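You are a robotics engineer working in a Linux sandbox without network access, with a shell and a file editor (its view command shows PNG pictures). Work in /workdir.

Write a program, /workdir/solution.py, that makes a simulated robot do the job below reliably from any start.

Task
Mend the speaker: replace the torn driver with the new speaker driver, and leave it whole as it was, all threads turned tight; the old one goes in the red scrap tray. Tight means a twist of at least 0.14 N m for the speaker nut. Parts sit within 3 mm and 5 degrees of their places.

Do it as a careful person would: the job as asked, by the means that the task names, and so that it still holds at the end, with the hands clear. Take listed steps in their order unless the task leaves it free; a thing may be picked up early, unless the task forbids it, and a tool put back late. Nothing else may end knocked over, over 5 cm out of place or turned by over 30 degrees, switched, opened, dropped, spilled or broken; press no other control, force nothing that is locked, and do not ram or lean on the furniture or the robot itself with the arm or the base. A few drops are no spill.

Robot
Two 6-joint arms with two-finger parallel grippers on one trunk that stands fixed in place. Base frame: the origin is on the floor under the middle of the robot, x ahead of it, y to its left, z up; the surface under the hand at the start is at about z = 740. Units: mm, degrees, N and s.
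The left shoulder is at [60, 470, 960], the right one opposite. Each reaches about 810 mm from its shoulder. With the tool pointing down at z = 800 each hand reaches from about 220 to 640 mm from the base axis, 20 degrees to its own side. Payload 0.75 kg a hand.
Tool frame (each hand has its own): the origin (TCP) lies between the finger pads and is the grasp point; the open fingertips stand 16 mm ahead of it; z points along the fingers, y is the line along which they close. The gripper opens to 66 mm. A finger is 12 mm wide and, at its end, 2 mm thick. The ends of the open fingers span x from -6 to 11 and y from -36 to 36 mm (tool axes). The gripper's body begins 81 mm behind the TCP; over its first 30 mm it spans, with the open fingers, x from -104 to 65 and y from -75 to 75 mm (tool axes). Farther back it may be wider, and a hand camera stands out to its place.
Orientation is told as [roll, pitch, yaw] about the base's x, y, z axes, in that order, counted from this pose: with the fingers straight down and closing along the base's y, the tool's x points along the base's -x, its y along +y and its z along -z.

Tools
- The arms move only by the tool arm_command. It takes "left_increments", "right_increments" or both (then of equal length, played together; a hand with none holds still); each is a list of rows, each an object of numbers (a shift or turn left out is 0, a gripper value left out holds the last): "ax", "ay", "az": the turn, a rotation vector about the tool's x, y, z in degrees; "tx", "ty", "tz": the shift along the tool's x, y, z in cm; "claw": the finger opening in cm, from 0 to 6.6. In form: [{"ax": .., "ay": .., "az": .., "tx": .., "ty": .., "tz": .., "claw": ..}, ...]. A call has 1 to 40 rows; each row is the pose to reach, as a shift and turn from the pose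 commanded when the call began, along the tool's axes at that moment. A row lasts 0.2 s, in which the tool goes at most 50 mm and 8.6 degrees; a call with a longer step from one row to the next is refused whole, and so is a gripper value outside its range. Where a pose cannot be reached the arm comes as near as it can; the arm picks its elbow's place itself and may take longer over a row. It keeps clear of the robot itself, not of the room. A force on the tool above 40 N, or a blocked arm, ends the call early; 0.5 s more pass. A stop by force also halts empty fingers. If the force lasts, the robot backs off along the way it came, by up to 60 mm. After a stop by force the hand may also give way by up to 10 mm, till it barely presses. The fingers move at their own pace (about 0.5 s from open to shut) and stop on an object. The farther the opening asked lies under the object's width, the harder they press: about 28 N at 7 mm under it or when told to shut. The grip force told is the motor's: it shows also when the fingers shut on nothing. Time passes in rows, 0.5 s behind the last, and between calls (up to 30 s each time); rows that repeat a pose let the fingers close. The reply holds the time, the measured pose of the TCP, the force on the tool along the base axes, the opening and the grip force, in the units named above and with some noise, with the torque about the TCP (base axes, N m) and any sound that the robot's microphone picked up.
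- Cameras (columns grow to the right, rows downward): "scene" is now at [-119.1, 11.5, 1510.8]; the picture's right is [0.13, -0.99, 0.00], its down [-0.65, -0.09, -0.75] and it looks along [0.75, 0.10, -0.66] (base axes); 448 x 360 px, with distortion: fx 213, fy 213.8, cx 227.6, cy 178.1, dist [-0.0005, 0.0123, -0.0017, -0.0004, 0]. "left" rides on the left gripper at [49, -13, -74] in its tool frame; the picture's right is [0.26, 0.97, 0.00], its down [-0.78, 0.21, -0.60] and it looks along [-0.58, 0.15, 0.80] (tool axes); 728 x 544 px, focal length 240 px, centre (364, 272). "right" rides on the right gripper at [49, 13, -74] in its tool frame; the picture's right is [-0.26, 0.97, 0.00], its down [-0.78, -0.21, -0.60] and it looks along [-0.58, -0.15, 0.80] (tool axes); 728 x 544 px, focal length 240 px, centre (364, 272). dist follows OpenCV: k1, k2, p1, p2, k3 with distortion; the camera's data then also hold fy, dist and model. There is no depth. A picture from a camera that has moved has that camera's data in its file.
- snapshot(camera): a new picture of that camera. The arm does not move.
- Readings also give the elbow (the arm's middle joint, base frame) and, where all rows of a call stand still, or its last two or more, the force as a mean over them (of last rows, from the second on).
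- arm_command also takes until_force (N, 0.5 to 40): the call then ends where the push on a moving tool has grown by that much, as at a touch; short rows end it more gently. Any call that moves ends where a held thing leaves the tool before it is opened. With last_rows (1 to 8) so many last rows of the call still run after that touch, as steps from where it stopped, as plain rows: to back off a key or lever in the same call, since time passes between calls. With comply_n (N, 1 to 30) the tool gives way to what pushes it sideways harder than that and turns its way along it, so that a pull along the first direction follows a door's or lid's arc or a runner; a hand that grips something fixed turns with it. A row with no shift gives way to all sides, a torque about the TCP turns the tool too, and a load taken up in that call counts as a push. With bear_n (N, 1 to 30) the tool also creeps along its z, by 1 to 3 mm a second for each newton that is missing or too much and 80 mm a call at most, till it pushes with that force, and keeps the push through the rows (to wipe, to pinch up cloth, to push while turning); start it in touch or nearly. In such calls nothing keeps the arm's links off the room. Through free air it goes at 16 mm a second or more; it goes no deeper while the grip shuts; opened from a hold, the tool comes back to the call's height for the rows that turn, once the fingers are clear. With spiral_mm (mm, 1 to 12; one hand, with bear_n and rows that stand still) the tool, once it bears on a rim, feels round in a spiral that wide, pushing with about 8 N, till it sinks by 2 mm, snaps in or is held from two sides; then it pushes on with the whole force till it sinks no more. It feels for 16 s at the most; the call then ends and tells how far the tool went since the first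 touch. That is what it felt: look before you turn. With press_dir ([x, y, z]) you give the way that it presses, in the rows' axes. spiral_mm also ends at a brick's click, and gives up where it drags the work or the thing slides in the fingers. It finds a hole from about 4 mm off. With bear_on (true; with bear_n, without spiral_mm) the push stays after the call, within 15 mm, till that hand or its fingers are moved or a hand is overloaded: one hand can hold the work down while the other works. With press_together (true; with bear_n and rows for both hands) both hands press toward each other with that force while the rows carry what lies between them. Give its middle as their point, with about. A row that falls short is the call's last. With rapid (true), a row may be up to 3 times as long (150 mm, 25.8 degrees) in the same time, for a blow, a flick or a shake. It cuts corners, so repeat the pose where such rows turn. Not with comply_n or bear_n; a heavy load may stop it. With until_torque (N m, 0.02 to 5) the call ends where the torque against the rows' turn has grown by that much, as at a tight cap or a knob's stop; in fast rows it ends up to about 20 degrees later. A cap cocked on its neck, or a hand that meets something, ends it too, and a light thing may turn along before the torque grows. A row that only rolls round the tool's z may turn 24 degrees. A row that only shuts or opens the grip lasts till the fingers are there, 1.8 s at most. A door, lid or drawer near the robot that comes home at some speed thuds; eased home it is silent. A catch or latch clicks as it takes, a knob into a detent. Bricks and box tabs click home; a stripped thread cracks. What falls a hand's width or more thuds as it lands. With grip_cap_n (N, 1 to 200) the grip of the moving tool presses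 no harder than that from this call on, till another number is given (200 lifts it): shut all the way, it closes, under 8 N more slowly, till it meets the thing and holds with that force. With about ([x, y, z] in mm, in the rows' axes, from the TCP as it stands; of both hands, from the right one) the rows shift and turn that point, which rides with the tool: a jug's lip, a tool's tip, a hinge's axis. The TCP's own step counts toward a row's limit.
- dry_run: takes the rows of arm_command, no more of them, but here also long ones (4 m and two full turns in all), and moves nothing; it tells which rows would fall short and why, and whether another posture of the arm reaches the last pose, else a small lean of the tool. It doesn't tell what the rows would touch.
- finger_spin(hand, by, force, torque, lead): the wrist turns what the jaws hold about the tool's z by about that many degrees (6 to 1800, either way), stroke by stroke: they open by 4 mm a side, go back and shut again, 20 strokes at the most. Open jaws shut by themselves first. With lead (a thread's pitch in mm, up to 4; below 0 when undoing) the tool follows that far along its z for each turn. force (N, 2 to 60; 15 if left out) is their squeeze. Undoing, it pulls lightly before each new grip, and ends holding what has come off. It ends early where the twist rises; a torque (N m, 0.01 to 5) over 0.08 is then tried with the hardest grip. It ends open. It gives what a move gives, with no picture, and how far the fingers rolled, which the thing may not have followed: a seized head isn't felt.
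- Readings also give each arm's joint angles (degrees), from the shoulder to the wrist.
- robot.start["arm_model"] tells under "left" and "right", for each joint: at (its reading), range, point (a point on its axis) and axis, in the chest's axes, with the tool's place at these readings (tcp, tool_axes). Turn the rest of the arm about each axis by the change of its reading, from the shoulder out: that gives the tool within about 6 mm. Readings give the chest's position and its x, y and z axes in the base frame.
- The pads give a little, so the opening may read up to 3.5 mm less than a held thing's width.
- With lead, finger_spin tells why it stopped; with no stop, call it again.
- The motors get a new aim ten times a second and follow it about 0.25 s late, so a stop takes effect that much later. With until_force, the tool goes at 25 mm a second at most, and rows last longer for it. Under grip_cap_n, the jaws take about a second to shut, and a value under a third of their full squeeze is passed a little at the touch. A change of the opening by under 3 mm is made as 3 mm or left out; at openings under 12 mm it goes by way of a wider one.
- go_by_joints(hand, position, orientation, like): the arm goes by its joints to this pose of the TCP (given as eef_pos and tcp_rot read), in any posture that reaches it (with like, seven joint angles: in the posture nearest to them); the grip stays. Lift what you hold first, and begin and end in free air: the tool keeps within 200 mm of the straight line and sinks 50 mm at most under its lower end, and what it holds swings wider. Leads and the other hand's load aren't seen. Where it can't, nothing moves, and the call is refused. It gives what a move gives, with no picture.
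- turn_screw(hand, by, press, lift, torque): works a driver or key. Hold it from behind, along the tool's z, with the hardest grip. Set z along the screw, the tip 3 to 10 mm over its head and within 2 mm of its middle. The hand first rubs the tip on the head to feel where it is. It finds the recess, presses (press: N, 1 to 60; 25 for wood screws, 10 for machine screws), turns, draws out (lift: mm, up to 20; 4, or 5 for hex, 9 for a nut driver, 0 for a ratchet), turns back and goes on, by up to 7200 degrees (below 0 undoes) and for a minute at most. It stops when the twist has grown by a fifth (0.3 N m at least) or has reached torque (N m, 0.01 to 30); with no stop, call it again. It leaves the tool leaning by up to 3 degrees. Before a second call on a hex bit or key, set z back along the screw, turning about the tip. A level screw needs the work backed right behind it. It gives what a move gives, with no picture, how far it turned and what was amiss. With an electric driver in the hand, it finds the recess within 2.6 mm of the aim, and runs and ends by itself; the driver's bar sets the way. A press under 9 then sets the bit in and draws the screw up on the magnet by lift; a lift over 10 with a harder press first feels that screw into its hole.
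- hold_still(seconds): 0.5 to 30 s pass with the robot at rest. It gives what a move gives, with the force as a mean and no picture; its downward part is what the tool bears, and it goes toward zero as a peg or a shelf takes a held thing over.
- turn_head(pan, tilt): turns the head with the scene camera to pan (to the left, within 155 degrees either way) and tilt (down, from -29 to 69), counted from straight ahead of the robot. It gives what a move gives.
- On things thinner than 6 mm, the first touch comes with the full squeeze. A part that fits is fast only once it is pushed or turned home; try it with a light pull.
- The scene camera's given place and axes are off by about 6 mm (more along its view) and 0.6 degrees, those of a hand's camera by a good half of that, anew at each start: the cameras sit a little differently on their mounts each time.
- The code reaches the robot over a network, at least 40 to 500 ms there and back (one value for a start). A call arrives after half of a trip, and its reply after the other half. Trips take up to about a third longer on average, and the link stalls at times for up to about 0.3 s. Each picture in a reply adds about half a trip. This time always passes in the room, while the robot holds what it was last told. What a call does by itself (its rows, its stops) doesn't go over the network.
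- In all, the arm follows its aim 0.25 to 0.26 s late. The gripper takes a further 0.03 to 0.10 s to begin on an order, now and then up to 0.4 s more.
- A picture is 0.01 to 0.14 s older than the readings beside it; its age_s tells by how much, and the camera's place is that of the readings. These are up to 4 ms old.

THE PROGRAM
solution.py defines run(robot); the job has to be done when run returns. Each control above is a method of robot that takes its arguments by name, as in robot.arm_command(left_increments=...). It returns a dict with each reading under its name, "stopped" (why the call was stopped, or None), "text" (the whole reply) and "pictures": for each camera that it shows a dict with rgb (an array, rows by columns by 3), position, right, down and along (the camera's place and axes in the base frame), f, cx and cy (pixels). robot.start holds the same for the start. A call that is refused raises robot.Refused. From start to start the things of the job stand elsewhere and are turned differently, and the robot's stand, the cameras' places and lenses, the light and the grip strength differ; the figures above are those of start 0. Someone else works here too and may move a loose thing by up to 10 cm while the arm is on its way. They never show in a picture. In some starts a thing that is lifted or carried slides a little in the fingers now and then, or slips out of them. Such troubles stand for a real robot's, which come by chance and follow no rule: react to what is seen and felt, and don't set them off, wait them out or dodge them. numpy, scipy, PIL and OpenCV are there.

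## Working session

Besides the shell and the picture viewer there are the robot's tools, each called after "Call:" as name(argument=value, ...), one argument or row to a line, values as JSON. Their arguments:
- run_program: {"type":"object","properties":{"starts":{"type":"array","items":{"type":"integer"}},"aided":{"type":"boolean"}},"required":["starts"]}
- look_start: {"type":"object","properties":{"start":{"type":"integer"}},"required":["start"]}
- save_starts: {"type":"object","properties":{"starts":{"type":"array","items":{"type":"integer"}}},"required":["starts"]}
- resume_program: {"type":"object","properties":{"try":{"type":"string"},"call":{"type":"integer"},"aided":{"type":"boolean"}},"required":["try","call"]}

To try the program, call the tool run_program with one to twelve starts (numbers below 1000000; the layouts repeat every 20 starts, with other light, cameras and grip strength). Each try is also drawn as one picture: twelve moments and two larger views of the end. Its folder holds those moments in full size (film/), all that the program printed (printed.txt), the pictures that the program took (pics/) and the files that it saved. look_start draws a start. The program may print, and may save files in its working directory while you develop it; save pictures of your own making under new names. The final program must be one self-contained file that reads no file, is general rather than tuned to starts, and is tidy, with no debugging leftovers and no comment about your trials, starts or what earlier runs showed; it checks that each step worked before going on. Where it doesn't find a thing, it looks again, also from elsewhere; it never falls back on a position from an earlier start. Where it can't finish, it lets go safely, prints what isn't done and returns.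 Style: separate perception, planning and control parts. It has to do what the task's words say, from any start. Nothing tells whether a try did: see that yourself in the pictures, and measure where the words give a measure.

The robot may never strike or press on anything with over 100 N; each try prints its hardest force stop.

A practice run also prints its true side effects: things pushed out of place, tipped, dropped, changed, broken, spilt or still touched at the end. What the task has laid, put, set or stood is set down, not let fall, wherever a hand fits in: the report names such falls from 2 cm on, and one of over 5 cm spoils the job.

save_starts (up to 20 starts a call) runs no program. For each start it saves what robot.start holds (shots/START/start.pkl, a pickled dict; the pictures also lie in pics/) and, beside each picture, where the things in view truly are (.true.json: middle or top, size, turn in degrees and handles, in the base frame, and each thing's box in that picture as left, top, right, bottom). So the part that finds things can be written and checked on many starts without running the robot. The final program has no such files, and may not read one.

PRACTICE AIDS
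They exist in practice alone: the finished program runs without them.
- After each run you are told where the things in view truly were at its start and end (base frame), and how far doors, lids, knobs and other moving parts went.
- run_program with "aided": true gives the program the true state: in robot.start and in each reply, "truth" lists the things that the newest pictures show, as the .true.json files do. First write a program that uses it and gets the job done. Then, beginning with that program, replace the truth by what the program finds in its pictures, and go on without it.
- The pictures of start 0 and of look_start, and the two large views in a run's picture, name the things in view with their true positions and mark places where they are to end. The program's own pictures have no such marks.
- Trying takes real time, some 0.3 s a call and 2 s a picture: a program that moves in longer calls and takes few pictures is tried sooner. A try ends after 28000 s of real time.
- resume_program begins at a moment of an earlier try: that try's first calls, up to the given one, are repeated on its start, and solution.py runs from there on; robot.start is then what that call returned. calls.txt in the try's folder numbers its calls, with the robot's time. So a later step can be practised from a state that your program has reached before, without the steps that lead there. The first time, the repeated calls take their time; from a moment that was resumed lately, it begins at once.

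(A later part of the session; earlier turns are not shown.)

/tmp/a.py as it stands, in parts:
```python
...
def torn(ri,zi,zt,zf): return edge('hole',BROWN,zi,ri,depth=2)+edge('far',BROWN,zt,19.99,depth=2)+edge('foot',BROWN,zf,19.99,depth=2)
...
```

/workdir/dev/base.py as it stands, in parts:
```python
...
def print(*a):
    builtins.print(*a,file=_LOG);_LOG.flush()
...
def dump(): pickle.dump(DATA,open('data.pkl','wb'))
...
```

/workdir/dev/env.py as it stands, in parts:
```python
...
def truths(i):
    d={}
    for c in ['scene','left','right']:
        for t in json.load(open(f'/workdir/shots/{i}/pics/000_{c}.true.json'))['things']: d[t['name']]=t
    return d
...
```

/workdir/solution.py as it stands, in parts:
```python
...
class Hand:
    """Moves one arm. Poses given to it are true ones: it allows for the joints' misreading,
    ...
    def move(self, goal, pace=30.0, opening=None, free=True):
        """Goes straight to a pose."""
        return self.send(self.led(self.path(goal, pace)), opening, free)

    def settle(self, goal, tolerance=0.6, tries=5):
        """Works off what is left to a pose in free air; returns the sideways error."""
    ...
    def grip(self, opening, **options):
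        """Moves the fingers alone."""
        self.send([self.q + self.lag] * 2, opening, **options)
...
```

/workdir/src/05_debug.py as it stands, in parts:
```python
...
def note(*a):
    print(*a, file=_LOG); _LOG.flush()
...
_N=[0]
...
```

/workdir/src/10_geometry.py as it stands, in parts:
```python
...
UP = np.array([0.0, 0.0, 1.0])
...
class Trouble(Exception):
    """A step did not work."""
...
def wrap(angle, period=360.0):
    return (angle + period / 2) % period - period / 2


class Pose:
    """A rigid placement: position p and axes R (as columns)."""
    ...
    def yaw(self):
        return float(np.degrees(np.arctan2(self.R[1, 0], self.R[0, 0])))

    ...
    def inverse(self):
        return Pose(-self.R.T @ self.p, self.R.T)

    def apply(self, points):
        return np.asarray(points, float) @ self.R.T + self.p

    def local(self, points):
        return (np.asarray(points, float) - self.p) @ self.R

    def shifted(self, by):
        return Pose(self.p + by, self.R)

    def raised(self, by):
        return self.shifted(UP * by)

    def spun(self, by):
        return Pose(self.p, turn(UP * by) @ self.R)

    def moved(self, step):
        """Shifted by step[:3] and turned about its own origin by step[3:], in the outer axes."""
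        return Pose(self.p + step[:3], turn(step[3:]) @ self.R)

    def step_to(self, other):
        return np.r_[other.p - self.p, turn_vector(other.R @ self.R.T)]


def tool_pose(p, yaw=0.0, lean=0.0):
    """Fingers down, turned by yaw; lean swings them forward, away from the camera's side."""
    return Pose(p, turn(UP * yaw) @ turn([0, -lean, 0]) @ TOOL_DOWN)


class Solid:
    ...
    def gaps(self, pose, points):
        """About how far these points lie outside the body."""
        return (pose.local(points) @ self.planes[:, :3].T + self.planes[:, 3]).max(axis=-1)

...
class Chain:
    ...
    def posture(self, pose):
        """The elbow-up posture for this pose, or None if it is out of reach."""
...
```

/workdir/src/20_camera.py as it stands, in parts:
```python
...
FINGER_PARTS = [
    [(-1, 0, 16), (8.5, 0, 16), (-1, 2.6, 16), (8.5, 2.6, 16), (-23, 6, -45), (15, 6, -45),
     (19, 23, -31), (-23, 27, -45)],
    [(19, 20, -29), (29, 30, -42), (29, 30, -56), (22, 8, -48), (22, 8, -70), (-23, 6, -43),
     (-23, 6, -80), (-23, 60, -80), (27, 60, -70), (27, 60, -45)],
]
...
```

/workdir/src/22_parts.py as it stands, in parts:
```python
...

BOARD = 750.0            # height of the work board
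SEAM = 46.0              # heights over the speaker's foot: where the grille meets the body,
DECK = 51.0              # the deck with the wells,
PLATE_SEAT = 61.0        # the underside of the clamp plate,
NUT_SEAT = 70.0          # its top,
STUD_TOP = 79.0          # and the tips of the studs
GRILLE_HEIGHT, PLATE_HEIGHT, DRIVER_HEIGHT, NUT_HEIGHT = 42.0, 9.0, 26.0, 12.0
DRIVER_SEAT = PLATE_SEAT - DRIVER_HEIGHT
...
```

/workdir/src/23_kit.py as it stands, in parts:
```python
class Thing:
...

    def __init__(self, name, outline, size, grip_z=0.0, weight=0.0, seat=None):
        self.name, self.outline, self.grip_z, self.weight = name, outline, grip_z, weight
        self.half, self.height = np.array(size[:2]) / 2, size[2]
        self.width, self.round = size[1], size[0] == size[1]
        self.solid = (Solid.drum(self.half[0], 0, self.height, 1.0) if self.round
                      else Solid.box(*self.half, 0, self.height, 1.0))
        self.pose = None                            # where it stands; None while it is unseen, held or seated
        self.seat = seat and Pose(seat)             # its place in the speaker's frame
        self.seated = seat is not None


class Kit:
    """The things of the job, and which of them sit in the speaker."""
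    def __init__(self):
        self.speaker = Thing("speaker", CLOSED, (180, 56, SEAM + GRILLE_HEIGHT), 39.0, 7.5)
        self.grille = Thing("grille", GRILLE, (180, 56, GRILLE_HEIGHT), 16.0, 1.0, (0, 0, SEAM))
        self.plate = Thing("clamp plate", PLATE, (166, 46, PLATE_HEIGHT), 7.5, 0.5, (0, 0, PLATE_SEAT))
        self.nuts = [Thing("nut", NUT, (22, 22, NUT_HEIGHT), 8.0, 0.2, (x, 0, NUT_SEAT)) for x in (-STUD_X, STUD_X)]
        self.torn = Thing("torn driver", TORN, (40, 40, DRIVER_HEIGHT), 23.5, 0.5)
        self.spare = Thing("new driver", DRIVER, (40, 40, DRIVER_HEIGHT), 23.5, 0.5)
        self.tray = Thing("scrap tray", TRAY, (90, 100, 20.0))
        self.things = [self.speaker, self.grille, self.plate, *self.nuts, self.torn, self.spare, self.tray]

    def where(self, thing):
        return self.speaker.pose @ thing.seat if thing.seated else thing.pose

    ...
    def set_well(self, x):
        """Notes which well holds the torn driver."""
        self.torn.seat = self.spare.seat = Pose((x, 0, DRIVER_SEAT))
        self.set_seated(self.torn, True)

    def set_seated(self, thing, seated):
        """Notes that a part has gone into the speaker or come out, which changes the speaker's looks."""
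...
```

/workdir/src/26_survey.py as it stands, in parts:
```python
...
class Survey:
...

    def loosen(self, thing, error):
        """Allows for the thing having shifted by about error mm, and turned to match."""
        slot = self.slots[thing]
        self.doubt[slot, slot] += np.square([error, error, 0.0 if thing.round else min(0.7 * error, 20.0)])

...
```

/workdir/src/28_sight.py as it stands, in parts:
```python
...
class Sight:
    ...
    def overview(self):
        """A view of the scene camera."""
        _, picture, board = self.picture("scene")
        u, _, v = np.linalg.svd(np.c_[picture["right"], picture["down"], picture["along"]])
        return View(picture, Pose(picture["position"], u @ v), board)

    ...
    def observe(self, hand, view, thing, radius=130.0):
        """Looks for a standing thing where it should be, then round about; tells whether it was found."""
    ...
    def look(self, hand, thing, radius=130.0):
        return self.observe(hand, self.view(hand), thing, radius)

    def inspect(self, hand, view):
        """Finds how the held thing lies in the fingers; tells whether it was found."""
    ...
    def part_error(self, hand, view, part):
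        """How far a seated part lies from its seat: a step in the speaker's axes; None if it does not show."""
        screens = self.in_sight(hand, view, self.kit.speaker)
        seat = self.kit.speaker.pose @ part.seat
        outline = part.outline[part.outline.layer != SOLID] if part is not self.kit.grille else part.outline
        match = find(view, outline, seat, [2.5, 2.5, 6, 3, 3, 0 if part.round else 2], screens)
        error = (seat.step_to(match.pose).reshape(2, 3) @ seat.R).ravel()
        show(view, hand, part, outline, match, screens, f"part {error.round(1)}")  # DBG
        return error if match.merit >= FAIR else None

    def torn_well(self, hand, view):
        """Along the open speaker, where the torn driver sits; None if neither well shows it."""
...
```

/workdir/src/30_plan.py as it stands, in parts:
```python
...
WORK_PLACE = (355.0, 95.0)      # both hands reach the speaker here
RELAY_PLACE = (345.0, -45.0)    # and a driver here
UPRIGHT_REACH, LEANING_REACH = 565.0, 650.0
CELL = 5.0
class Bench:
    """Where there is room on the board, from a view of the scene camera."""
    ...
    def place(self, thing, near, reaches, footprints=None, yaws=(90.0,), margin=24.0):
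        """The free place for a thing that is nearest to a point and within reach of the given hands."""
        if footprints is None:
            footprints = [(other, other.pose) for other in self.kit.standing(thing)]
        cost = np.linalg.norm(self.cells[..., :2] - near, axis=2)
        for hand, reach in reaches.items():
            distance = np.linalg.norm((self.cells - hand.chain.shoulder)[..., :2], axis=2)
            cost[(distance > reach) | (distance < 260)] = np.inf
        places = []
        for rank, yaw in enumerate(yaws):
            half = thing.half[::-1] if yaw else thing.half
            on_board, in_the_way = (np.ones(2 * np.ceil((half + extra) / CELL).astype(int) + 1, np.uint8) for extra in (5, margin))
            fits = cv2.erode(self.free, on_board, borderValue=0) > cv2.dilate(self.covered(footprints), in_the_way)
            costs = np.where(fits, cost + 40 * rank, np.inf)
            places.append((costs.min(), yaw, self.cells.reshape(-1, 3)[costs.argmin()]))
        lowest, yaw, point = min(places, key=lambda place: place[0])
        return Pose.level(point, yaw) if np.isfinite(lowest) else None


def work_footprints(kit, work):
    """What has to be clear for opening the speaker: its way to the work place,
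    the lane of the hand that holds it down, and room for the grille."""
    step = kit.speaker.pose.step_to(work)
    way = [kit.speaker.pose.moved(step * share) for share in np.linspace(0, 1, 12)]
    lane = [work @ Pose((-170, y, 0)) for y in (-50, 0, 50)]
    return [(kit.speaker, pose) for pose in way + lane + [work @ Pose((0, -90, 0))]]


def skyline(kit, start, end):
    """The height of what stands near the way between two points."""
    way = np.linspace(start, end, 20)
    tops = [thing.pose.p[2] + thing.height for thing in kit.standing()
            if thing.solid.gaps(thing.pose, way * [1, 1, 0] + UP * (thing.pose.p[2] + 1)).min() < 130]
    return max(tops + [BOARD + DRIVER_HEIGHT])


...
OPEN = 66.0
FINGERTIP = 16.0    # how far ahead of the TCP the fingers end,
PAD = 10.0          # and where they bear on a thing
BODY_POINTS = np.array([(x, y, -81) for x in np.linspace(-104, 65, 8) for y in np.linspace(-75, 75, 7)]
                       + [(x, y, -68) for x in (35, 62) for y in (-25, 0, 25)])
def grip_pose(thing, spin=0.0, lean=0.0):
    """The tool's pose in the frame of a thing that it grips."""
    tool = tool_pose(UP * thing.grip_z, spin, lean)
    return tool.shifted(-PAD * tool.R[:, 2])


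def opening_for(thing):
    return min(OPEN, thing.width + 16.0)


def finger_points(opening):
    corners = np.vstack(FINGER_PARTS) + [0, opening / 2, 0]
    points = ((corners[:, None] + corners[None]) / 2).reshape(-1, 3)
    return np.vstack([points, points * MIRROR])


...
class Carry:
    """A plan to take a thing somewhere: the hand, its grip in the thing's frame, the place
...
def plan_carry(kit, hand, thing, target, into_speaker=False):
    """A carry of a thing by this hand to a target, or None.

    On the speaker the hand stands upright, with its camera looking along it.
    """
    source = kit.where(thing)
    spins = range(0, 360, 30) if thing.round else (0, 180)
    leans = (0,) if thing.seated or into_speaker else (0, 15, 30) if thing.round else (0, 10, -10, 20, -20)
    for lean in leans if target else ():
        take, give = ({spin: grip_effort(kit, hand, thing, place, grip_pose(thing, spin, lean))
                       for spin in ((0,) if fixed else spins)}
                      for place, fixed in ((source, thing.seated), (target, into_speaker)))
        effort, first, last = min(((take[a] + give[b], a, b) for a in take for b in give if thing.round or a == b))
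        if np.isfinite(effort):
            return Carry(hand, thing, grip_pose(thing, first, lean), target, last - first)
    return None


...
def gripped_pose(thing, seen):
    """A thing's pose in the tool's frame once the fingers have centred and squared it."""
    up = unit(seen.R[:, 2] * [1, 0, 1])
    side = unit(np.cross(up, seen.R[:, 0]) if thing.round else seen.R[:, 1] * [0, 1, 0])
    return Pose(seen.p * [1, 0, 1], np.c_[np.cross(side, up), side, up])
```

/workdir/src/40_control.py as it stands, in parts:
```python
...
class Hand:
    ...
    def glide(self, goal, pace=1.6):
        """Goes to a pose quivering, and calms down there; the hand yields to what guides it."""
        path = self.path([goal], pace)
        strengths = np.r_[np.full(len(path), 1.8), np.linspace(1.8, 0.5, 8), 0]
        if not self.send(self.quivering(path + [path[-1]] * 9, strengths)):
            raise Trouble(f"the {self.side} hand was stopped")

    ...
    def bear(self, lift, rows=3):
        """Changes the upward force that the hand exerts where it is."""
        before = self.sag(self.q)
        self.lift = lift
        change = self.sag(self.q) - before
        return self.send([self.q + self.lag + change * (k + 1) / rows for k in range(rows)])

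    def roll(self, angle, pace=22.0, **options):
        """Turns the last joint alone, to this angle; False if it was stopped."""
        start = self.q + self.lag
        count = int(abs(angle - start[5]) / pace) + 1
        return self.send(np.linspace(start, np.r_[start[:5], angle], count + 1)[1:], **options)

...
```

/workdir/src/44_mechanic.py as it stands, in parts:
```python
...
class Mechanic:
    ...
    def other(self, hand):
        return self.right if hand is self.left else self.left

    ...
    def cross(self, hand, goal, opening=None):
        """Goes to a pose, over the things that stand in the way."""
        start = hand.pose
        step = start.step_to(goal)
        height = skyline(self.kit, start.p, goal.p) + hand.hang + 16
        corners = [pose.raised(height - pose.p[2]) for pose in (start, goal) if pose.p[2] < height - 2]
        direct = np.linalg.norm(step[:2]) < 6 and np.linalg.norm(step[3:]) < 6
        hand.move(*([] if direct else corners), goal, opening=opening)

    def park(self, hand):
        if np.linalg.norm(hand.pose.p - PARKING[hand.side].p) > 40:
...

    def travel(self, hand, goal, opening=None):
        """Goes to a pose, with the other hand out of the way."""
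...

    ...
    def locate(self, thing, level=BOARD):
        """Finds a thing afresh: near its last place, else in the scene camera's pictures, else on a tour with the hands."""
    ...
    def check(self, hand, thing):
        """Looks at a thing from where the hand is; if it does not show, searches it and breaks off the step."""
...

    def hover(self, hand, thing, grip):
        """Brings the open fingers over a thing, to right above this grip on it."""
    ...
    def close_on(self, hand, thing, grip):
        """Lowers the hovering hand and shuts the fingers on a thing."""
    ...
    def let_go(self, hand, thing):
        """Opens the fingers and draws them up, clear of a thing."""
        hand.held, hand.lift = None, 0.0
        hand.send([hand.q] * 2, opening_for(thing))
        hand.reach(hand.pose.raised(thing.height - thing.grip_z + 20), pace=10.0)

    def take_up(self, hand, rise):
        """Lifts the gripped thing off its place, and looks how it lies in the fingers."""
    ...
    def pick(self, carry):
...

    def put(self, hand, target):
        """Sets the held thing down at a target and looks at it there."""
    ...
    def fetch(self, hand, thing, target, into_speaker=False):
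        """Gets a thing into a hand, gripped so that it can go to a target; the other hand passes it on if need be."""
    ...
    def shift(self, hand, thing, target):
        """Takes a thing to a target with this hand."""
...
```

```bash
cd /workdir; cat > src/48_repair.py <<'E'


# =============================================================================
# Control: the steps of the repair
# =============================================================================

STROKE = (-140.0, 130.0)        # the last joint's angles between which a nut is turned; rising undoes it
THREAD = 5.0                    # how far a nut rises till it is free
NUDGES = [(0, 0), (0, 0), (1.5, 0), (-1.5, 0), (0, 1.5), (0, -1.5)]


class Repair(Mechanic):
    """Each step brings the speaker one stage on, checks that, and may be called again after a trouble."""

    def __init__(self, robot):
        super().__init__(robot)
        self.home = self.work = None

    def take_stock(self):
        kit = self.kit
        wanted = ((kit.speaker, BOARD), (kit.spare, BOARD), (kit.tray, TABLE))
        for hand in self.hands:
            self.park(hand)
        view = self.sight.overview()
        for thing, level in wanted:
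            self.sight.spot(view, thing, level)
        for thing, level in wanted[:2]:
            self.locate(thing, level)
        self.bench = Bench(view, kit)
        self.work = self.bench.place(kit.speaker, WORK_PLACE, {}, [])

    def clear_way(self):
        """Moves the new driver if it lies where the speaker or the hands have to pass."""
        spare, blocked = self.kit.spare, work_footprints(self.kit, self.work)
        for hand in self.hands:
            if hand.held is spare or spare.pose and touches(spare, blocked):
                near = (hand.pose if hand.held else spare.pose).p[:2]
                place = self.bench.place(spare, near, {hand: UPRIGHT_REACH}, blocked, margin=32.0)
                if hand.held or plan_carry(self.kit, hand, spare, place):
                    return self.shift(hand, spare, place)

    def carry_speaker(self, target):
        speaker = self.kit.speaker
        for hand in self.hands:
            if hand.held is speaker or speaker.pose and plan_carry(self.kit, hand, speaker, target):
                self.shift(hand, speaker, target)
                hand.move(hand.pose.raised(50))
                return self.check(hand, speaker)
        raise Trouble("the speaker is out of reach")

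    def bring_speaker(self):
        speaker = self.kit.speaker
        if speaker.pose:
            self.survey.face(speaker, self.work.yaw)
            self.home = self.home or speaker.pose
            self.clear_way()
        self.carry_speaker(self.work)

    def return_speaker(self):
        self.carry_speaker(self.home)

    def set_aside(self, part, offset, margin=24.0):
        """Puts the part in the left hand on a free place, near one given in the speaker's frame."""
        near = self.kit.speaker.pose.apply([*offset, 0])[:2]
        place = self.bench.place(part, near, {self.left: UPRIGHT_REACH}, yaws=(90.0, 0.0), margin=margin)
        if place is None:
            raise Trouble(f"there is no room for the {part.name}")
        self.put(self.left, place)

    def remove_grille(self):
        if self.kit.grille.seated:
            self.pull_grille()
        if self.left.held:
            self.set_aside(self.kit.grille, (0, -110), margin=48.0)

    def pull_grille(self):
        """The right hand holds the speaker down by its end, while the left pulls harder and harder."""
        kit, left, right = self.kit, self.left, self.right
        holding, pulling = tool_pose((-48, 0, 29), 0, 55), grip_pose(kit.grille, 0, -22)
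        before = holding.shifted((-70, 0, 8))
        self.hover(left, kit.grille, pulling)
        self.cross(right, kit.speaker.pose @ tool_pose((-190, 0, 130), 0, 45), OPEN)
        self.check(right, kit.speaker)
        right.move(kit.speaker.pose @ before)
        self.sight.look(right, kit.speaker, 0)
        right.settle(kit.speaker.pose @ before)
        try:
            right.reach(kit.speaker.pose @ holding, pace=10.0)
            right.grip(0)
            if abs(right.opening - kit.speaker.width) > 4:
                raise Trouble("the fingers did not get the speaker")
            self.close_on(left, kit.grille, pulling)
            start = left.pose
            for pull in np.arange(5.0, 34.0, 2.0):
                if -right.lift < min(pull + 2, 30):
                    right.bear(-min(pull + 8, 30))
                left.bear(pull, 2)
                if "pop" in left.text or left.pose.p[2] > start.p[2] + 9:
                    break
            else:
                self.let_go(left, kit.grille)
                raise Trouble("the grille did not come off")
            kit.set_seated(kit.grille, False)
            left.lift = kit.grille.weight
            left.glide(start.raised(52), 8.0)
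        finally:
            right.bear(0.0)
            right.grip(OPEN)
            right.reach(kit.speaker.pose @ before, kit.speaker.pose @ before.shifted((-40, 0, 60)), pace=15.0)
            self.survey.loosen(kit.speaker, 3.0)
        self.park(right)

    def centre_on_nut(self, nut, angle):
        """Brings the open fingers round a nut on its stud, with the last joint at this angle."""
        kit, hand = self.kit, self.left

        def goal(roll):
            pose = kit.where(nut) @ grip_pose(nut)
            return pose.spun(roll - hand.chain.posture(pose)[5] + hand.offset[5])

        self.survey.loosen(kit.speaker, 1.0)
        self.travel(hand, goal(hand.q[5]).raised(24), opening_for(nut))
        hand.roll(STROKE[0])
        self.check(hand, kit.speaker)
        hand.roll(angle)
        hand.settle(goal(angle).raised(22), 0.7)
        hand.glide(goal(angle), 4.0)

    def grip_nut(self, nut):
        self.left.grip(0)
        if not -4 < self.left.opening - nut.width < 3:
            self.let_go(self.left, nut)
            raise Trouble("the fingers did not get the nut")

    def comes_up(self):
        """Tries with a light pull whether the gripped thing is free; if not, the hand eases off again."""
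        start = self.left.pose
        self.left.glide(start.raised(7))
        if self.left.pose.p[2] > start.p[2] + 4:
            return True
        self.left.glide(start)
        return False

    def undo_nut(self, nut):
        hand = self.left
        self.hover(hand, nut, grip_pose(nut))
        for strokes in (3, 4, 3, 2, 2, 2):
            self.centre_on_nut(nut, STROKE[0])
            for _ in range(strokes):
                hand.roll(STROKE[0])
                self.grip_nut(nut)
                hand.roll(STROKE[1])
                hand.grip(nut.width + 11)
                nut.proud = min(THREAD, nut.proud + 0.54)
            if nut.proud == THREAD:
                hand.roll(np.mean(STROKE) + 45)
                self.grip_nut(nut)
                seen = hand.pose.inverse() @ self.kit.where(nut)
                if self.comes_up():
                    hand.held, hand.hold = nut, gripped_pose(nut, seen)
                    return self.take_up(hand, 16.0)
                hand.grip(nut.width + 11)
        raise Trouble("a nut did not come free")

    def remove_nut(self, nut):
        if nut.seated:
            self.undo_nut(nut)
        if self.left.held:
            self.set_aside(nut, (135, 30))

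    def remove_plate(self):
        plate = self.kit.plate
        if plate.seated:
            self.pick(Carry(self.left, plate, grip_pose(plate), None))
        if self.left.held:
            self.set_aside(plate, (200, -60))

    def find_torn(self):
        kit, hand = self.kit, self.left
        for x, rise in ((-20, 130), (0, 110), (-40, 150), (20, 120)):
            self.travel(hand, kit.speaker.pose @ tool_pose((x, 0, rise)), OPEN)
            view = self.sight.view(hand)
            well = self.sight.observe(hand, view, kit.speaker) and self.sight.torn_well(hand, view)
            if well:
                return kit.set_well(well)
        raise Trouble("the torn driver was not found")

    def scrap_torn(self):
        kit, hand = self.kit, self.right
        if kit.torn.seated or self.left.held:
            self.shift(self.left, kit.torn, self.bench.relay(kit.torn, self.left, hand))
        if not hand.held:
            self.locate(kit.tray, TABLE)
        self.fetch(hand, kit.torn, kit.tray.pose.raised(TRAY_FLOOR))
        self.travel(hand, (kit.tray.pose @ hand.hold.inverse()).raised(70) if False else hand.pose)
        self.put(hand, kit.tray.pose.raised(TRAY_FLOOR))

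    def align(self, part, rise):
        """Looks at the speaker and the held part together; returns the tool's pose with the part seated."""
        kit, hand = self.kit, self.left

        def goal():
            return kit.speaker.pose @ part.seat.raised(part.proud) @ hand.hold.inverse()

        self.survey.loosen(kit.speaker, 1.0)
        for aside in (0,) if part.round else (70, -50, 0):
            spot = goal().raised(rise).shifted(kit.speaker.pose.R[:, 1] * aside)
            self.travel(hand, spot) if np.linalg.norm(spot.p - hand.pose.p) > 125 else hand.move(spot)
            view = self.sight.view(hand)
            self.sight.inspect(hand, view)
            self.sight.observe(hand, view, kit.speaker)
        return goal()

    def insert(self, part, stages):
        """Lowers the held part onto its seat; stages are the heights over it at which it may catch."""
        kit, hand = self.kit, self.left
        clear = max(stages[0] + 8, STUD_TOP + 8 - part.seat.p[2] - part.proud)
        for nudge in NUDGES:
            goal = self.align(part, clear).shifted([*nudge, 0])
            hand.settle(goal.raised(stages[0] + 6), 0.6)
            for stage, below in zip(stages, [*(np.array(stages[:-1]) - 7), -3]):
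                hand.glide(goal.raised(below))
                note("STAGE", stage, goal.step_to(hand.pose).round(1), truth_now(self, part))  # DBG
                if hand.pose.p[2] > goal.p[2] + stage - 2:
                    break
            else:
                return
            hand.glide(goal.raised(clear), 4.0)
        raise Trouble(f"the {part.name} did not go onto its seat")

    def fit(self, part, stages):
        """Takes a part from the board and lowers it into its place in the speaker."""
        self.fetch(self.left, part, self.kit.speaker.pose @ part.seat.raised(part.proud), True)
        self.insert(part, stages)

    def leave(self, part):
        self.kit.set_seated(part, True)
        self.survey.loosen(self.kit.speaker, 1.5)
        self.let_go(self.left, part)

    def confirm(self, part):
        """Looks how a part sits in the speaker."""
        hand = self.left
        for rise, back in ((30, 0), (55, -25)):
            self.travel(hand, (self.kit.where(part) @ grip_pose(part).shifted((back, 0, rise))), OPEN)
            view = self.sight.view(hand)
            error = self.sight.part_error(hand, view, part) if self.sight.observe(hand, view, self.kit.speaker) else None
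            if error is not None:
                return error
        raise Trouble(f"the {part.name} does not show in its place")

    def fit_spare(self):
        spare = self.kit.spare
        if not spare.seated:
            self.fit(spare, (DECK - DRIVER_SEAT, 6))
            self.leave(spare)
        self.confirm(spare)

    def fit_plate(self):
        plate = self.kit.plate
        if not plate.seated:
            self.fit(plate, (STUD_TOP - PLATE_SEAT, 6))
            self.leave(plate)
        self.confirm(plate)

    def fit_nut(self, nut):
        hand = self.left
        if not nut.seated:
            self.fit(nut, (STUD_TOP - NUT_SEAT - THREAD,))
            hand.bear(-3.0)
            hand.roll(STROKE[0])
            note("NUT", truth_now(self, nut), self.comes_up())  # DBG
            self.leave(nut)
        for strokes in (3, 3, 3, 2):
            note("CONF", self.confirm(nut))  # DBG
            self.centre_on_nut(nut, STROKE[1])
            for _ in range(strokes):
                hand.roll(STROKE[1])
                self.grip_nut(nut)
                ok = hand.roll(STROKE[0], until_torque=0.1)
                note("NUT", truth_now(self, nut), hand.stopped)  # DBG
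                hand.grip(nut.width + 11)
                nut.proud = max(0.0, nut.proud - 0.54)
        note("CONF", self.confirm(nut))  # DBG

    def fit_grille(self):
        grille, hand = self.kit.grille, self.left
        self.fit(grille, (33, 22, 10))
        for push in np.arange(4.0, 32.0, 3.0):
            hand.bear(-push, 2)
            note("PUSH", push, truth_now(self, grille))  # DBG
        hand.bear(0.0)
        self.leave(grille)
        self.confirm(grille)

    def stand_back(self):
        for hand in self.hands:
            self.park(hand)

    def recover(self, trouble):
        """Makes the hands and the notes on the things fit for another go at a step."""
        if isinstance(trouble, Slipped):
            hand, thing = trouble.hand, trouble.hand.held
            place = hand.pose @ hand.hold
            self.kit.set_seated(thing, False)
            self.survey.place(thing, Pose.level([*place.p[:2], BOARD], place.yaw), 30.0, hand)
            self.let_go(hand, thing)
            self.locate(thing)


def steps(repair):
    first, second = repair.kit.nuts
    return [("finding the speaker and the new driver", repair.take_stock),
            ("bringing the speaker within reach of both hands", repair.bring_speaker),
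            ("taking the grille off", repair.remove_grille),
            ("taking the first nut off", lambda: repair.remove_nut(first)),
            ("taking the second nut off", lambda: repair.remove_nut(second)),
            ("taking the clamp plate off", repair.remove_plate),
            ("finding the torn driver", repair.find_torn),
            ("putting the torn driver in the scrap tray", repair.scrap_torn),
            ("fitting the new driver", repair.fit_spare),
            ("fitting the clamp plate", repair.fit_plate),
            ("screwing the first nut tight", lambda: repair.fit_nut(first)),
            ("screwing the second nut tight", lambda: repair.fit_nut(second)),
            ("pressing the grille on", repair.fit_grille),
            ("putting the speaker back", repair.return_speaker),
            ("drawing the hands back", repair.stand_back)]


def attempt(repair, step, tries=5):
    """Does a step, again after each trouble; returns the last trouble if it never worked."""
    trouble = None
    for _ in range(tries):
        try:
            if trouble:
                repair.recover(trouble)
            step()
            return None
        except (Trouble, repair.robot.Refused) as caught:
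            trouble = caught
            note("TROUBLE", caught)  # DBG
    return trouble


def run(robot):
    robot = Counted(robot)  # DBG
    repair = Repair(robot)
    first, repair = restore(robot, repair)  # DBG
    todo = steps(repair)
    for index, (name, step) in enumerate(todo):
        if not checkpoint(index, first, name, repair):  # DBG
            continue  # DBG
        trouble = attempt(repair, step)
        if trouble:
            print(f"Stopped, as {trouble}. Not done: " + "; ".join(name for name, _ in todo[index:]) + ".")
            return
    print("The speaker is mended and the torn driver lies in the scrap tray.")
E
python3 - <<'E'
p='/workdir/src/48_repair.py'; s=open(p).read()
s=s.replace("        self.travel(hand, (kit.tray.pose @ hand.hold.inverse()).raised(70) if False else hand.pose)\n","")
open(p,'w').write(s)
p='/workdir/src/22_parts.py'; s=open(p).read()
s=s.replace("BOARD = 750.0            # height of the work board\n","TABLE, BOARD = 740.0, 750.0\nTRAY_FLOOR = 4.0\n")
open(p,'w').write(s)
p='/workdir/src/23_kit.py'; s=open(p).read()
s=s.replace("        self.seated = seat is not None\n","        self.seated = seat is not None\n        self.proud = 0.0                            # how far over that place it stands\n")
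s=s.replace("self.speaker.pose @ thing.seat if","self.speaker.pose @ thing.seat.raised(thing.proud) if")
open(p,'w').write(s)
p='/workdir/src/26_survey.py'; s=open(p).read()
s=s.replace('''    def loosen(''','''    def face(self, thing, yaw):
        """Of a long thing's two like ends, counts as its front the one that points nearer to yaw."""
        thing.pose = Pose.level(thing.pose.p, yaw + wrap(thing.pose.yaw - yaw, 180.0))

    def loosen(''')
open(p,'w').write(s)
p='/workdir/src/28_sight.py'; s=open(p).read()
s=s.replace("seat = self.kit.speaker.pose @ part.seat\n","seat = self.kit.where(part)\n")
open(p,'w').write(s)
p='/workdir/src/30_plan.py'; s=open(p).read()
s=s.replace('''        return Pose.level(point, yaw) if np.isfinite(lowest) else None
''','''        return Pose.level(point, yaw) if np.isfinite(lowest) else None

    def relay(self, thing, giver, taker):
        """A free place where one hand can leave a thing for the other."""
        for reach in (UPRIGHT_REACH, LEANING_REACH):
            place = self.place(thing, RELAY_PLACE, {giver: reach, taker: UPRIGHT_REACH})
            if place:
                return place
        raise Trouble(f"there is no room to pass the {thing.name} on")


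def touches(thing, footprints, margin=22.0):
    """Does a round thing stand within margin of any of these things at these poses?"""
    return any(other.solid.gaps(pose, thing.pose.p + UP) < thing.half[0] + margin for other, pose in footprints)
''')
open(p,'w').write(s)
p='/workdir/src/44_mechanic.py'; s=open(p).read()
s=s.replace("        direct = np.linalg.norm(step[:2]) < 6 and np.linalg.norm(step[3:]) < 6\n","        direct = hand.held is self.kit.speaker or np.linalg.norm(step[:2]) < 6\n")
open(p,'w').write(s)
E
cat >> src/05_debug.py <<'E'
RESUME=None
STOP=99
_C=[0]
def calls(): return _C[0]
class Counted:
    def __init__(s,r): s.r=r;s.start=r.start;s.Refused=r.Refused
    def __getattr__(s,k):
        f=getattr(s.r,k)
        def g(**a):
            rep=f(**a);_C[0]+=1;s.last=rep;return rep
        return g
class _P(pickle.Pickler):
    def persistent_id(s,o):
        if isinstance(o,Counted): return 'robot'
        if isinstance(o,type) and globals().get(o.__name__) is o and o.__module__==Pose.__module__: return o.__name__
        if isinstance(o,Outline):
            for k in ('CLOSED','PLATED','BARE','GRILLE','PLATE','NUT','DRIVER','TORN','TRAY'):
                if globals()[k] is o: return k
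def restore(robot,repair):
    if not RESUME: return 0,repair
    class U(pickle.Unpickler):
        def persistent_load(s,k): return robot if k=='robot' else globals()[k]
    i,c,n,r=U(open(RESUME,'rb')).load();_C[0]=c;_N[0]=n
    for k,v in vars(repair).items(): vars(r).setdefault(k,v)
    for a,b in zip(r.kit.things,repair.kit.things):
        for k,v in vars(b).items():
            if k in('grip_z','weight') or k not in vars(a): setattr(a,k,v)
    for a,b in zip(r.hands,repair.hands):
        for k,v in vars(b).items(): vars(a).setdefault(k,v)
    return i,r
def checkpoint(i,first,name,repair):
    if i<first or i>STOP: return False
    note(f"==== STEP {i} {name} call {calls()} real {time.time()-_T0:.0f} cpu {time.process_time():.0f}")
    with open(f'ck{i:02d}.pkl','wb') as f: _P(f).dump((i,calls(),_N[0],repair))
    return True
TNAME={'speaker':'speaker body','grille':'speaker grille','clamp plate':'driver clamp','nut':'speaker nut','new driver':'speaker driver'}
def truth_now(rep,part):
    T=rep.robot.last.get('truth') or []
    B=[t for t in T if t['name']=='speaker body'];P=[t for t in T if t['name']==TNAME.get(part.name,part.name)]
    if not B or not P: return ''
    b=Pose.level([*B[0]['centre'][:2],BOARD],rep.kit.speaker.pose.yaw+wrap(B[0]['yaw']-rep.kit.speaker.pose.yaw,180))
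    P=[(b.local(np.array(t['centre'])-UP*part.height/2)-part.seat.p,t) for t in P]
    d,t=min(P,key=lambda x:np.linalg.norm(x[0]))
    return f"true {d.round(1)} yaw {t['yaw']} tilt {t['tilt']} body {B[0]['centre']} {B[0]['yaw']} {B[0]['tilt']}"
E
cat > b.sh <<'E'
# b.sh [run dir] [step] [stop]
cd /workdir
cat src/10_geometry.py src/05_debug.py src/[2-5]*.py > solution.py
if [ -n "$1" ] && [ "$1" != "-" ]; then f=$(ls -d runs/$1*| head -1)/ck$(printf %02d $2).pkl; sed -i "s#^RESUME=None#RESUME='/workdir/$f'#" solution.py; echo $f; grep "==== STEP $2 " $(dirname $f)/log.txt; fi
if [ -n "$3" ]; then sed -i "s#^STOP=99#STOP=$3#" solution.py; fi
python3 -m py_compile solution.py
E
cat > dev/plancheck.py <<'E'
exec(open('/workdir/dev/env.py').read())
import builtins
class R: pass
def calls(): return 0
def P(p): return None if p is None else (tuple(int(v) for v in p.p[:2]),round(p.yaw))
for i in (map(int,sys.argv[1:]) if sys.argv[1:] else range(20)):
    r=R();r.start=start(i);T=truths(i);L,Rr=Hand(r,'left'),Hand(r,'right');kit=Kit()
    b=T['work board'];s=T['speaker body'];d=T['speaker driver'];t=T['scrap tray']
    kit.speaker.pose=Pose.level([*s['centre'][:2],BOARD],90+wrap(s['yaw']-90,180));kit.spare.pose=Pose.level([*d['centre'][:2],BOARD]);kit.tray.pose=Pose.level([*t['centre'][:2],TABLE],t['yaw'])
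    bench=Bench.__new__(Bench);bench.kit=kit
    x, y = np.meshgrid(np.arange(200, 680, CELL), np.arange(-330, 600, CELL), indexing="ij");bench.cells=np.dstack([x, y, np.full(x.shape, BOARD)])
    loc=Pose.level(b['centre'],b['yaw']+90).local(bench.cells);bench.free=np.uint8((loc[...,0]>-265)&(loc[...,0]<77-30)&(np.abs(loc[...,1])<305))
    work=bench.place(kit.speaker,WORK_PLACE,{},[]);out=[f"{i} work {P(work)}"]
    def lean(c): return round(np.degrees(np.arccos(abs(c.grip.R[2,2]))))
    def C(h,th,tg,into=False):
        c=plan_carry(kit,h,th,tg,into);return f"{h.side[0]}{lean(c)}" if c else 'FAIL'
    blocked=work_footprints(kit,work)
    if touches(kit.spare,blocked):
        for h in(L,Rr):
            pl=bench.place(kit.spare,kit.spare.pose.p[:2],{h:UPRIGHT_REACH},blocked,margin=32.)
            if plan_carry(kit,h,kit.spare,pl): out.append(f"spare {P(kit.spare.pose)}->{P(pl)} {C(h,kit.spare,pl)}");kit.spare.pose=pl;break
        else: out.append('spare FAIL')
    home=kit.speaker.pose
    out.append('spk '+(C(L,kit.speaker,work) if plan_carry(kit,L,kit.speaker,work) else C(Rr,kit.speaker,work)));kit.speaker.pose=work
    def aside(part,off,m=24.):
        kit.set_seated(part,False)
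        pl=bench.place(part,work.apply([*off,0])[:2],{L:UPRIGHT_REACH},yaws=(90.,0.),margin=m);part.pose=pl;out.append(f"{part.name[:3]} {P(pl)}")
    aside(kit.grille,(0,-110),48.);aside(kit.nuts[0],(135,30));aside(kit.nuts[1],(135,30));aside(kit.plate,(200,-60))
    kit.set_well(-27.);pl=bench.relay(kit.torn,L,Rr);out.append(f"relay {P(pl)} {C(L,kit.torn,pl)}");kit.set_seated(kit.torn,False);kit.torn.pose=pl
    out.append('tray '+C(Rr,kit.torn,kit.tray.pose.raised(4)));kit.torn.pose=None
    for part in(kit.spare,kit.plate,*kit.nuts,kit.grille):
        tg=work@part.seat;c=C(L,part,tg,True)
        if c=='FAIL' and part is kit.spare:
            pl=bench.relay(part,Rr,L);c=C(Rr,part,pl);part.pose=pl;c+='+'+C(L,part,tg,True)
        out.append(c);kit.set_seated(part,True)
    print(' | '.join(out))
E
time python3 dev/plancheck.py
```

```text
0 work ((355, 95), 90) | spare ((446, -21), 0)->((325, 265), 90) l15 | spk l0 | gri ((470, 95), 90) | nut ((385, 230), 90) | nut ((385, 280), 90) | cla ((450, 300), 90) | relay ((290, -45), 90) l0 | tray r0 | l0 | l0 | l0 | l0 | FAIL
1 work ((355, 95), 90) | spare ((509, 171), 0)->((305, 320), 90) l0 | spk l0 | gri ((470, 95), 90) | nut ((325, 230), 90) | nut ((375, 230), 90) | cla ((440, 300), 90) | relay ((345, -45), 90) FAIL | tray r0 | l0 | l0 | l0 | l0 | FAILTraceback (most recent call last):
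  File "/workdir/dev/plancheck.py", line 29, in <module>
    kit.set_well(-27.);pl=bench.relay(kit.torn,L,Rr);out.append(f"relay {P(pl)} {C(L,kit.torn,pl)}");kit.set_seated(kit.torn,False);kit.torn.pose=pl
                          ~~~~~~~~~~~^^^^^^^^^^^^^^^
  File "/workdir/src/30_plan.py", line 61, in relay
    raise Trouble(f"there is no room to pass the {thing.name} on")
Trouble: there is no room to pass the torn driver on

real	0m2.345s
user	0m1.646s
sys	0m0.240s
```

```bash
cd /workdir; python3 - <<'E'
def sub(p,*pairs):
    p='/workdir/src/'+p; s=open(p).read()
    for a,b in zip(pairs[::2],pairs[1::2]):
        assert a in s,(p,a); s=s.replace(a,b)
    open(p,'w').write(s)
sub('23_kit.py','grip_z=0.0','tip_z=0.0','self.name, self.outline, self.grip_z, self.weight = name, outline, grip_z, weight','self.name, self.outline, self.weight = name, outline, weight\n        self.tip_z = tip_z                          # how far over its foot the fingertips hold it',
 '39.0, 7.5','33.0, 7.5','16.0, 1.0','10.0, 1.0','7.5, 0.5','1.5, 0.5','8.0, 0.2','2.0, 0.2','23.5, 0.5','17.5, 0.5')
sub('05_debug.py',"'grip_z'","'tip_z'")
sub('30_plan.py','''FINGERTIP = 16.0    # how far ahead of the TCP the fingers end,
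PAD = 10.0          # and where they bear on a thing
''','''FINGERTIP = 16.0    # how far ahead of the TCP the fingers end
''','''    tool = tool_pose(UP * thing.grip_z, spin, lean)
    return tool.shifted(-PAD * tool.R[:, 2])''','''    return tool_pose(UP * thing.tip_z, spin, lean) @ Pose((-12 * np.sin(np.radians(lean)), 0, -FINGERTIP))''',
'''    corners = np.vstack(FINGER_PARTS) + [0, opening / 2, 0]''','''    corners = np.minimum(np.vstack(FINGER_PARTS), 42) + [0, opening / 2, 0]''',
'leans = (0,) if thing.seated or into_speaker else (0, 15, 30) if thing.round else','leans = (0,) if into_speaker else (0, 15, 25, 33) if thing.round else',
'565.0, 650.0','575.0, 660.0',
'''    """What has to be clear for opening the speaker: its way to the work place,
    the lane of the hand that holds it down, and room for the grille."""
    step = kit.speaker.pose.step_to(work)
    way = [kit.speaker.pose.moved(step * share) for share in np.linspace(0, 1, 12)]
    lane = [work @ Pose((-170, y, 0)) for y in (-50, 0, 50)]
    return [(kit.speaker, pose) for pose in way + lane + [work @ Pose((0, -90, 0))]]''',
'''    """What has to be clear for opening the speaker: its place and the lane of the hand that holds it down."""
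    return [(kit.speaker, work @ Pose((x, y, 0))) for x, y in ((0, -12), (0, 12), (-150, -35), (-150, 35))]''',
'''    return max(tops + [BOARD + DRIVER_HEIGHT])''','''    return max(tops + [BOARD])''',
'''        for reach in (UPRIGHT_REACH, LEANING_REACH):
            place = self.place(thing, RELAY_PLACE, {giver: reach, taker: UPRIGHT_REACH})
            if place:
                return place
        raise Trouble(f"there is no room to pass the {thing.name} on")''','''        for reach in (UPRIGHT_REACH, 620.0, LEANING_REACH):
            place = self.place(thing, RELAY_PLACE, {giver: reach, taker: UPRIGHT_REACH}, yaws=(90.0, 0.0))
            if place:
                return place
        raise Trouble(f"there is no room to pass the {thing.name} on")''')
sub('44_mechanic.py','thing.height - thing.grip_z + 20','thing.height - thing.tip_z + 14',
'''        step = start.step_to(goal)
        height = skyline(self.kit, start.p, goal.p) + hand.hang + 16
''','''        floor = BOARD if hand.held is self.kit.speaker else BOARD + DRIVER_HEIGHT
        height = max(floor, skyline(self.kit, start.p, goal.p)) + hand.hang + 14
''','''        direct = hand.held is self.kit.speaker or np.linalg.norm(step[:2]) < 6
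''','''        direct = np.linalg.norm((goal.p - start.p)[:2]) < 6
''')
sub('48_repair.py','''        if kit.torn.seated or self.left.held:
            self.shift(self.left, kit.torn, self.bench.relay(kit.torn, self.left, hand))
''','')
E
python3 - <<'E'
p='/workdir/dev/plancheck.py'; s=open(p).read()
a=s.index("    kit.set_well(-27.)");b=s.index("    for part in(kit.spare")
s=s[:a]+"""    for x in(-27.,27.): kit.set_well(x);out.append('tray '+C(Rr,kit.torn,kit.tray.pose.raised(4)))
    kit.set_seated(kit.torn,False)
"""+s[b:]
s=s.replace("c=C(Rr,part,pl);part.pose=pl;","c=f'relay {P(pl)} '+C(Rr,part,pl);part.pose=pl;")
open(p,'w').write(s)
E
time python3 dev/plancheck.py
```

```text
0 work ((355, 95), 90) | spare ((446, -21), 0)->((480, 80), 90) l33 | spk l0 | gri ((470, 245), 90) | nut ((325, 230), 90) | nut ((325, 280), 90) | cla ((385, 405), 90) | tray r15 | tray r33 | l0 | l0 | l0 | l0 | l0
1 work ((355, 95), 90) | spk l0 | gri ((465, 275), 0) | nut ((325, 230), 90) | nut ((325, 280), 90) | cla ((415, 360), 0) | tray r15 | tray r33 | l0 | FAIL | l0 | l0 | l0
2 work ((355, 95), 90) | spk l0 | gri ((470, 290), 90) | nut ((325, 230), 90) | nut ((325, 280), 90) | cla ((385, 405), 90) | tray r15 | tray r33 | relay ((435, 35), 90) FAIL+l0 | FAIL | l0 | l0 | l0
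3 work ((355, 95), 90) | spare ((308, 161), 0)->((255, 160), 90) l0 | spk l0 | gri ((470, 100), 90) | nut ((325, 230), 90) | nut ((275, 230), 90) | cla ((415, 305), 90) | tray r15 | tray r33 | l0 | l0 | l0 | l0 | l0
4 work ((355, 95), 90) | spare ((393, -67), 0)->((230, -65), 90) r0 | spk l0 | gri ((405, 270), 0) | nut ((275, 230), 90) | nut ((285, 180), 90) | cla ((410, 355), 0) | tray r15 | tray r33 | l0 | FAIL | l0 | l0 | l0
5 work ((355, 95), 90) | spare ((336, 98), 0)->((255, 100), 90) l0 | spk l0 | gri ((470, 95), 90) | nut ((325, 230), 90) | nut ((275, 230), 90) | cla ((415, 300), 90) | tray r15 | tray r33 | l0 | l0 | l0 | l0 | l0
6 work ((355, 95), 90) | spare ((392, 137), 0)->((455, 135), 90) l0 | spk l0 | gri ((240, 95), 90) | nut ((325, 230), 90) | nut ((275, 230), 90) | cla ((415, 300), 90) | tray r15 | tray r33 | l0 | l0 | l0 | l0 | l0
7 work ((355, 95), 90) | spk r20 | gri ((465, 295), 0) | nut ((325, 230), 90) | nut ((325, 280), 90) | cla ((520, 150), 90) | tray r15 | tray r33 | l0 | l0 | l0 | l0 | l0
8 work ((355, 95), 90) | spare ((430, 22), 0)->((455, 95), 90) l15 | spk l0 | gri ((240, 95), 90) | nut ((325, 230), 90) | nut ((275, 230), 90) | cla ((415, 300), 90) | tray r15 | tray r33 | l0 | l0 | l0 | l0 | l0
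9 work ((355, 95), 90) | spk l0 | gri ((240, 95), 90) | nut ((325, 230), 90) | nut ((275, 230), 90) | cla ((415, 330), 90) | tray r15 | tray r33 | l0 | l0 | l0 | l0 | l0
10 work ((355, 95), 90) | spare ((394, -73), 0)->((395, -205), 90) r0 | spk l0 | gri ((240, 95), 90) | nut ((325, 230), 90) | nut ((275, 230), 90) | cla ((440, 230), 90) | tray r15 | tray r33 | relay ((315, -45), 90) r0+l0 | l0 | l0 | l0 | l0
11 work ((355, 95), 90) | spk l0 | gri ((470, 95), 90) | nut ((345, 230), 90) | nut ((350, 280), 90) | cla ((415, 300), 90) | tray r15 | tray r33 | l0 | l0 | l0 | l0 | l0
12 work ((355, 95), 90) | spk l0 | gri ((470, 95), 90) | nut ((325, 230), 90) | nut ((275, 230), 90) | cla ((470, 300), 90) | tray r15 | tray r33 | l0 | l0 | l0 | l0 | l0
13 work ((355, 95), 90) | spk l0 | gri ((470, 95), 90) | nut ((325, 230), 90) | nut ((275, 230), 90) | cla ((415, 295), 0) | tray r15 | tray r33 | relay ((315, -45), 90) r0+l0 | l0 | l0 | l0 | l0
14 work ((355, 95), 90) | spk l0 | gri ((470, 275), 90) | nut ((325, 230), 90) | nut ((275, 230), 90) | cla ((385, 355), 90) | tray r15 | tray r33 | l0 | FAIL | l0 | l0 | l0
15 work ((360, 95), 90) | spk l0 | gri ((475, 185), 90) | nut ((330, 230), 90) | nut ((330, 280), 90) | cla ((455, 330), 0) | tray r15 | tray r33 | relay ((440, 40), 90) FAIL+l0 | FAIL | l0 | l0 | l0
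16 work ((355, 95), 90) | spk l0 | gri ((470, 85), 90) | nut ((325, 230), 90) | nut ((325, 280), 90) | cla ((475, 295), 90) | tray r15 | tray r33 | l0 | l0 | l0 | l0 | l0Traceback (most recent call last):
  File "/workdir/dev/plancheck.py", line 34, in <module>
    pl=bench.relay(part,Rr,L);c=f'relay {P(pl)} '+C(Rr,part,pl);part.pose=pl;c+='+'+C(L,part,tg,True)
  File "/workdir/src/30_plan.py", line 61, in relay
    raise Trouble(f"there is no room to pass the {thing.name} on")
Trouble: there is no room to pass the new driver on

real	0m9.370s
user	0m8.648s
sys	0m0.201s
```

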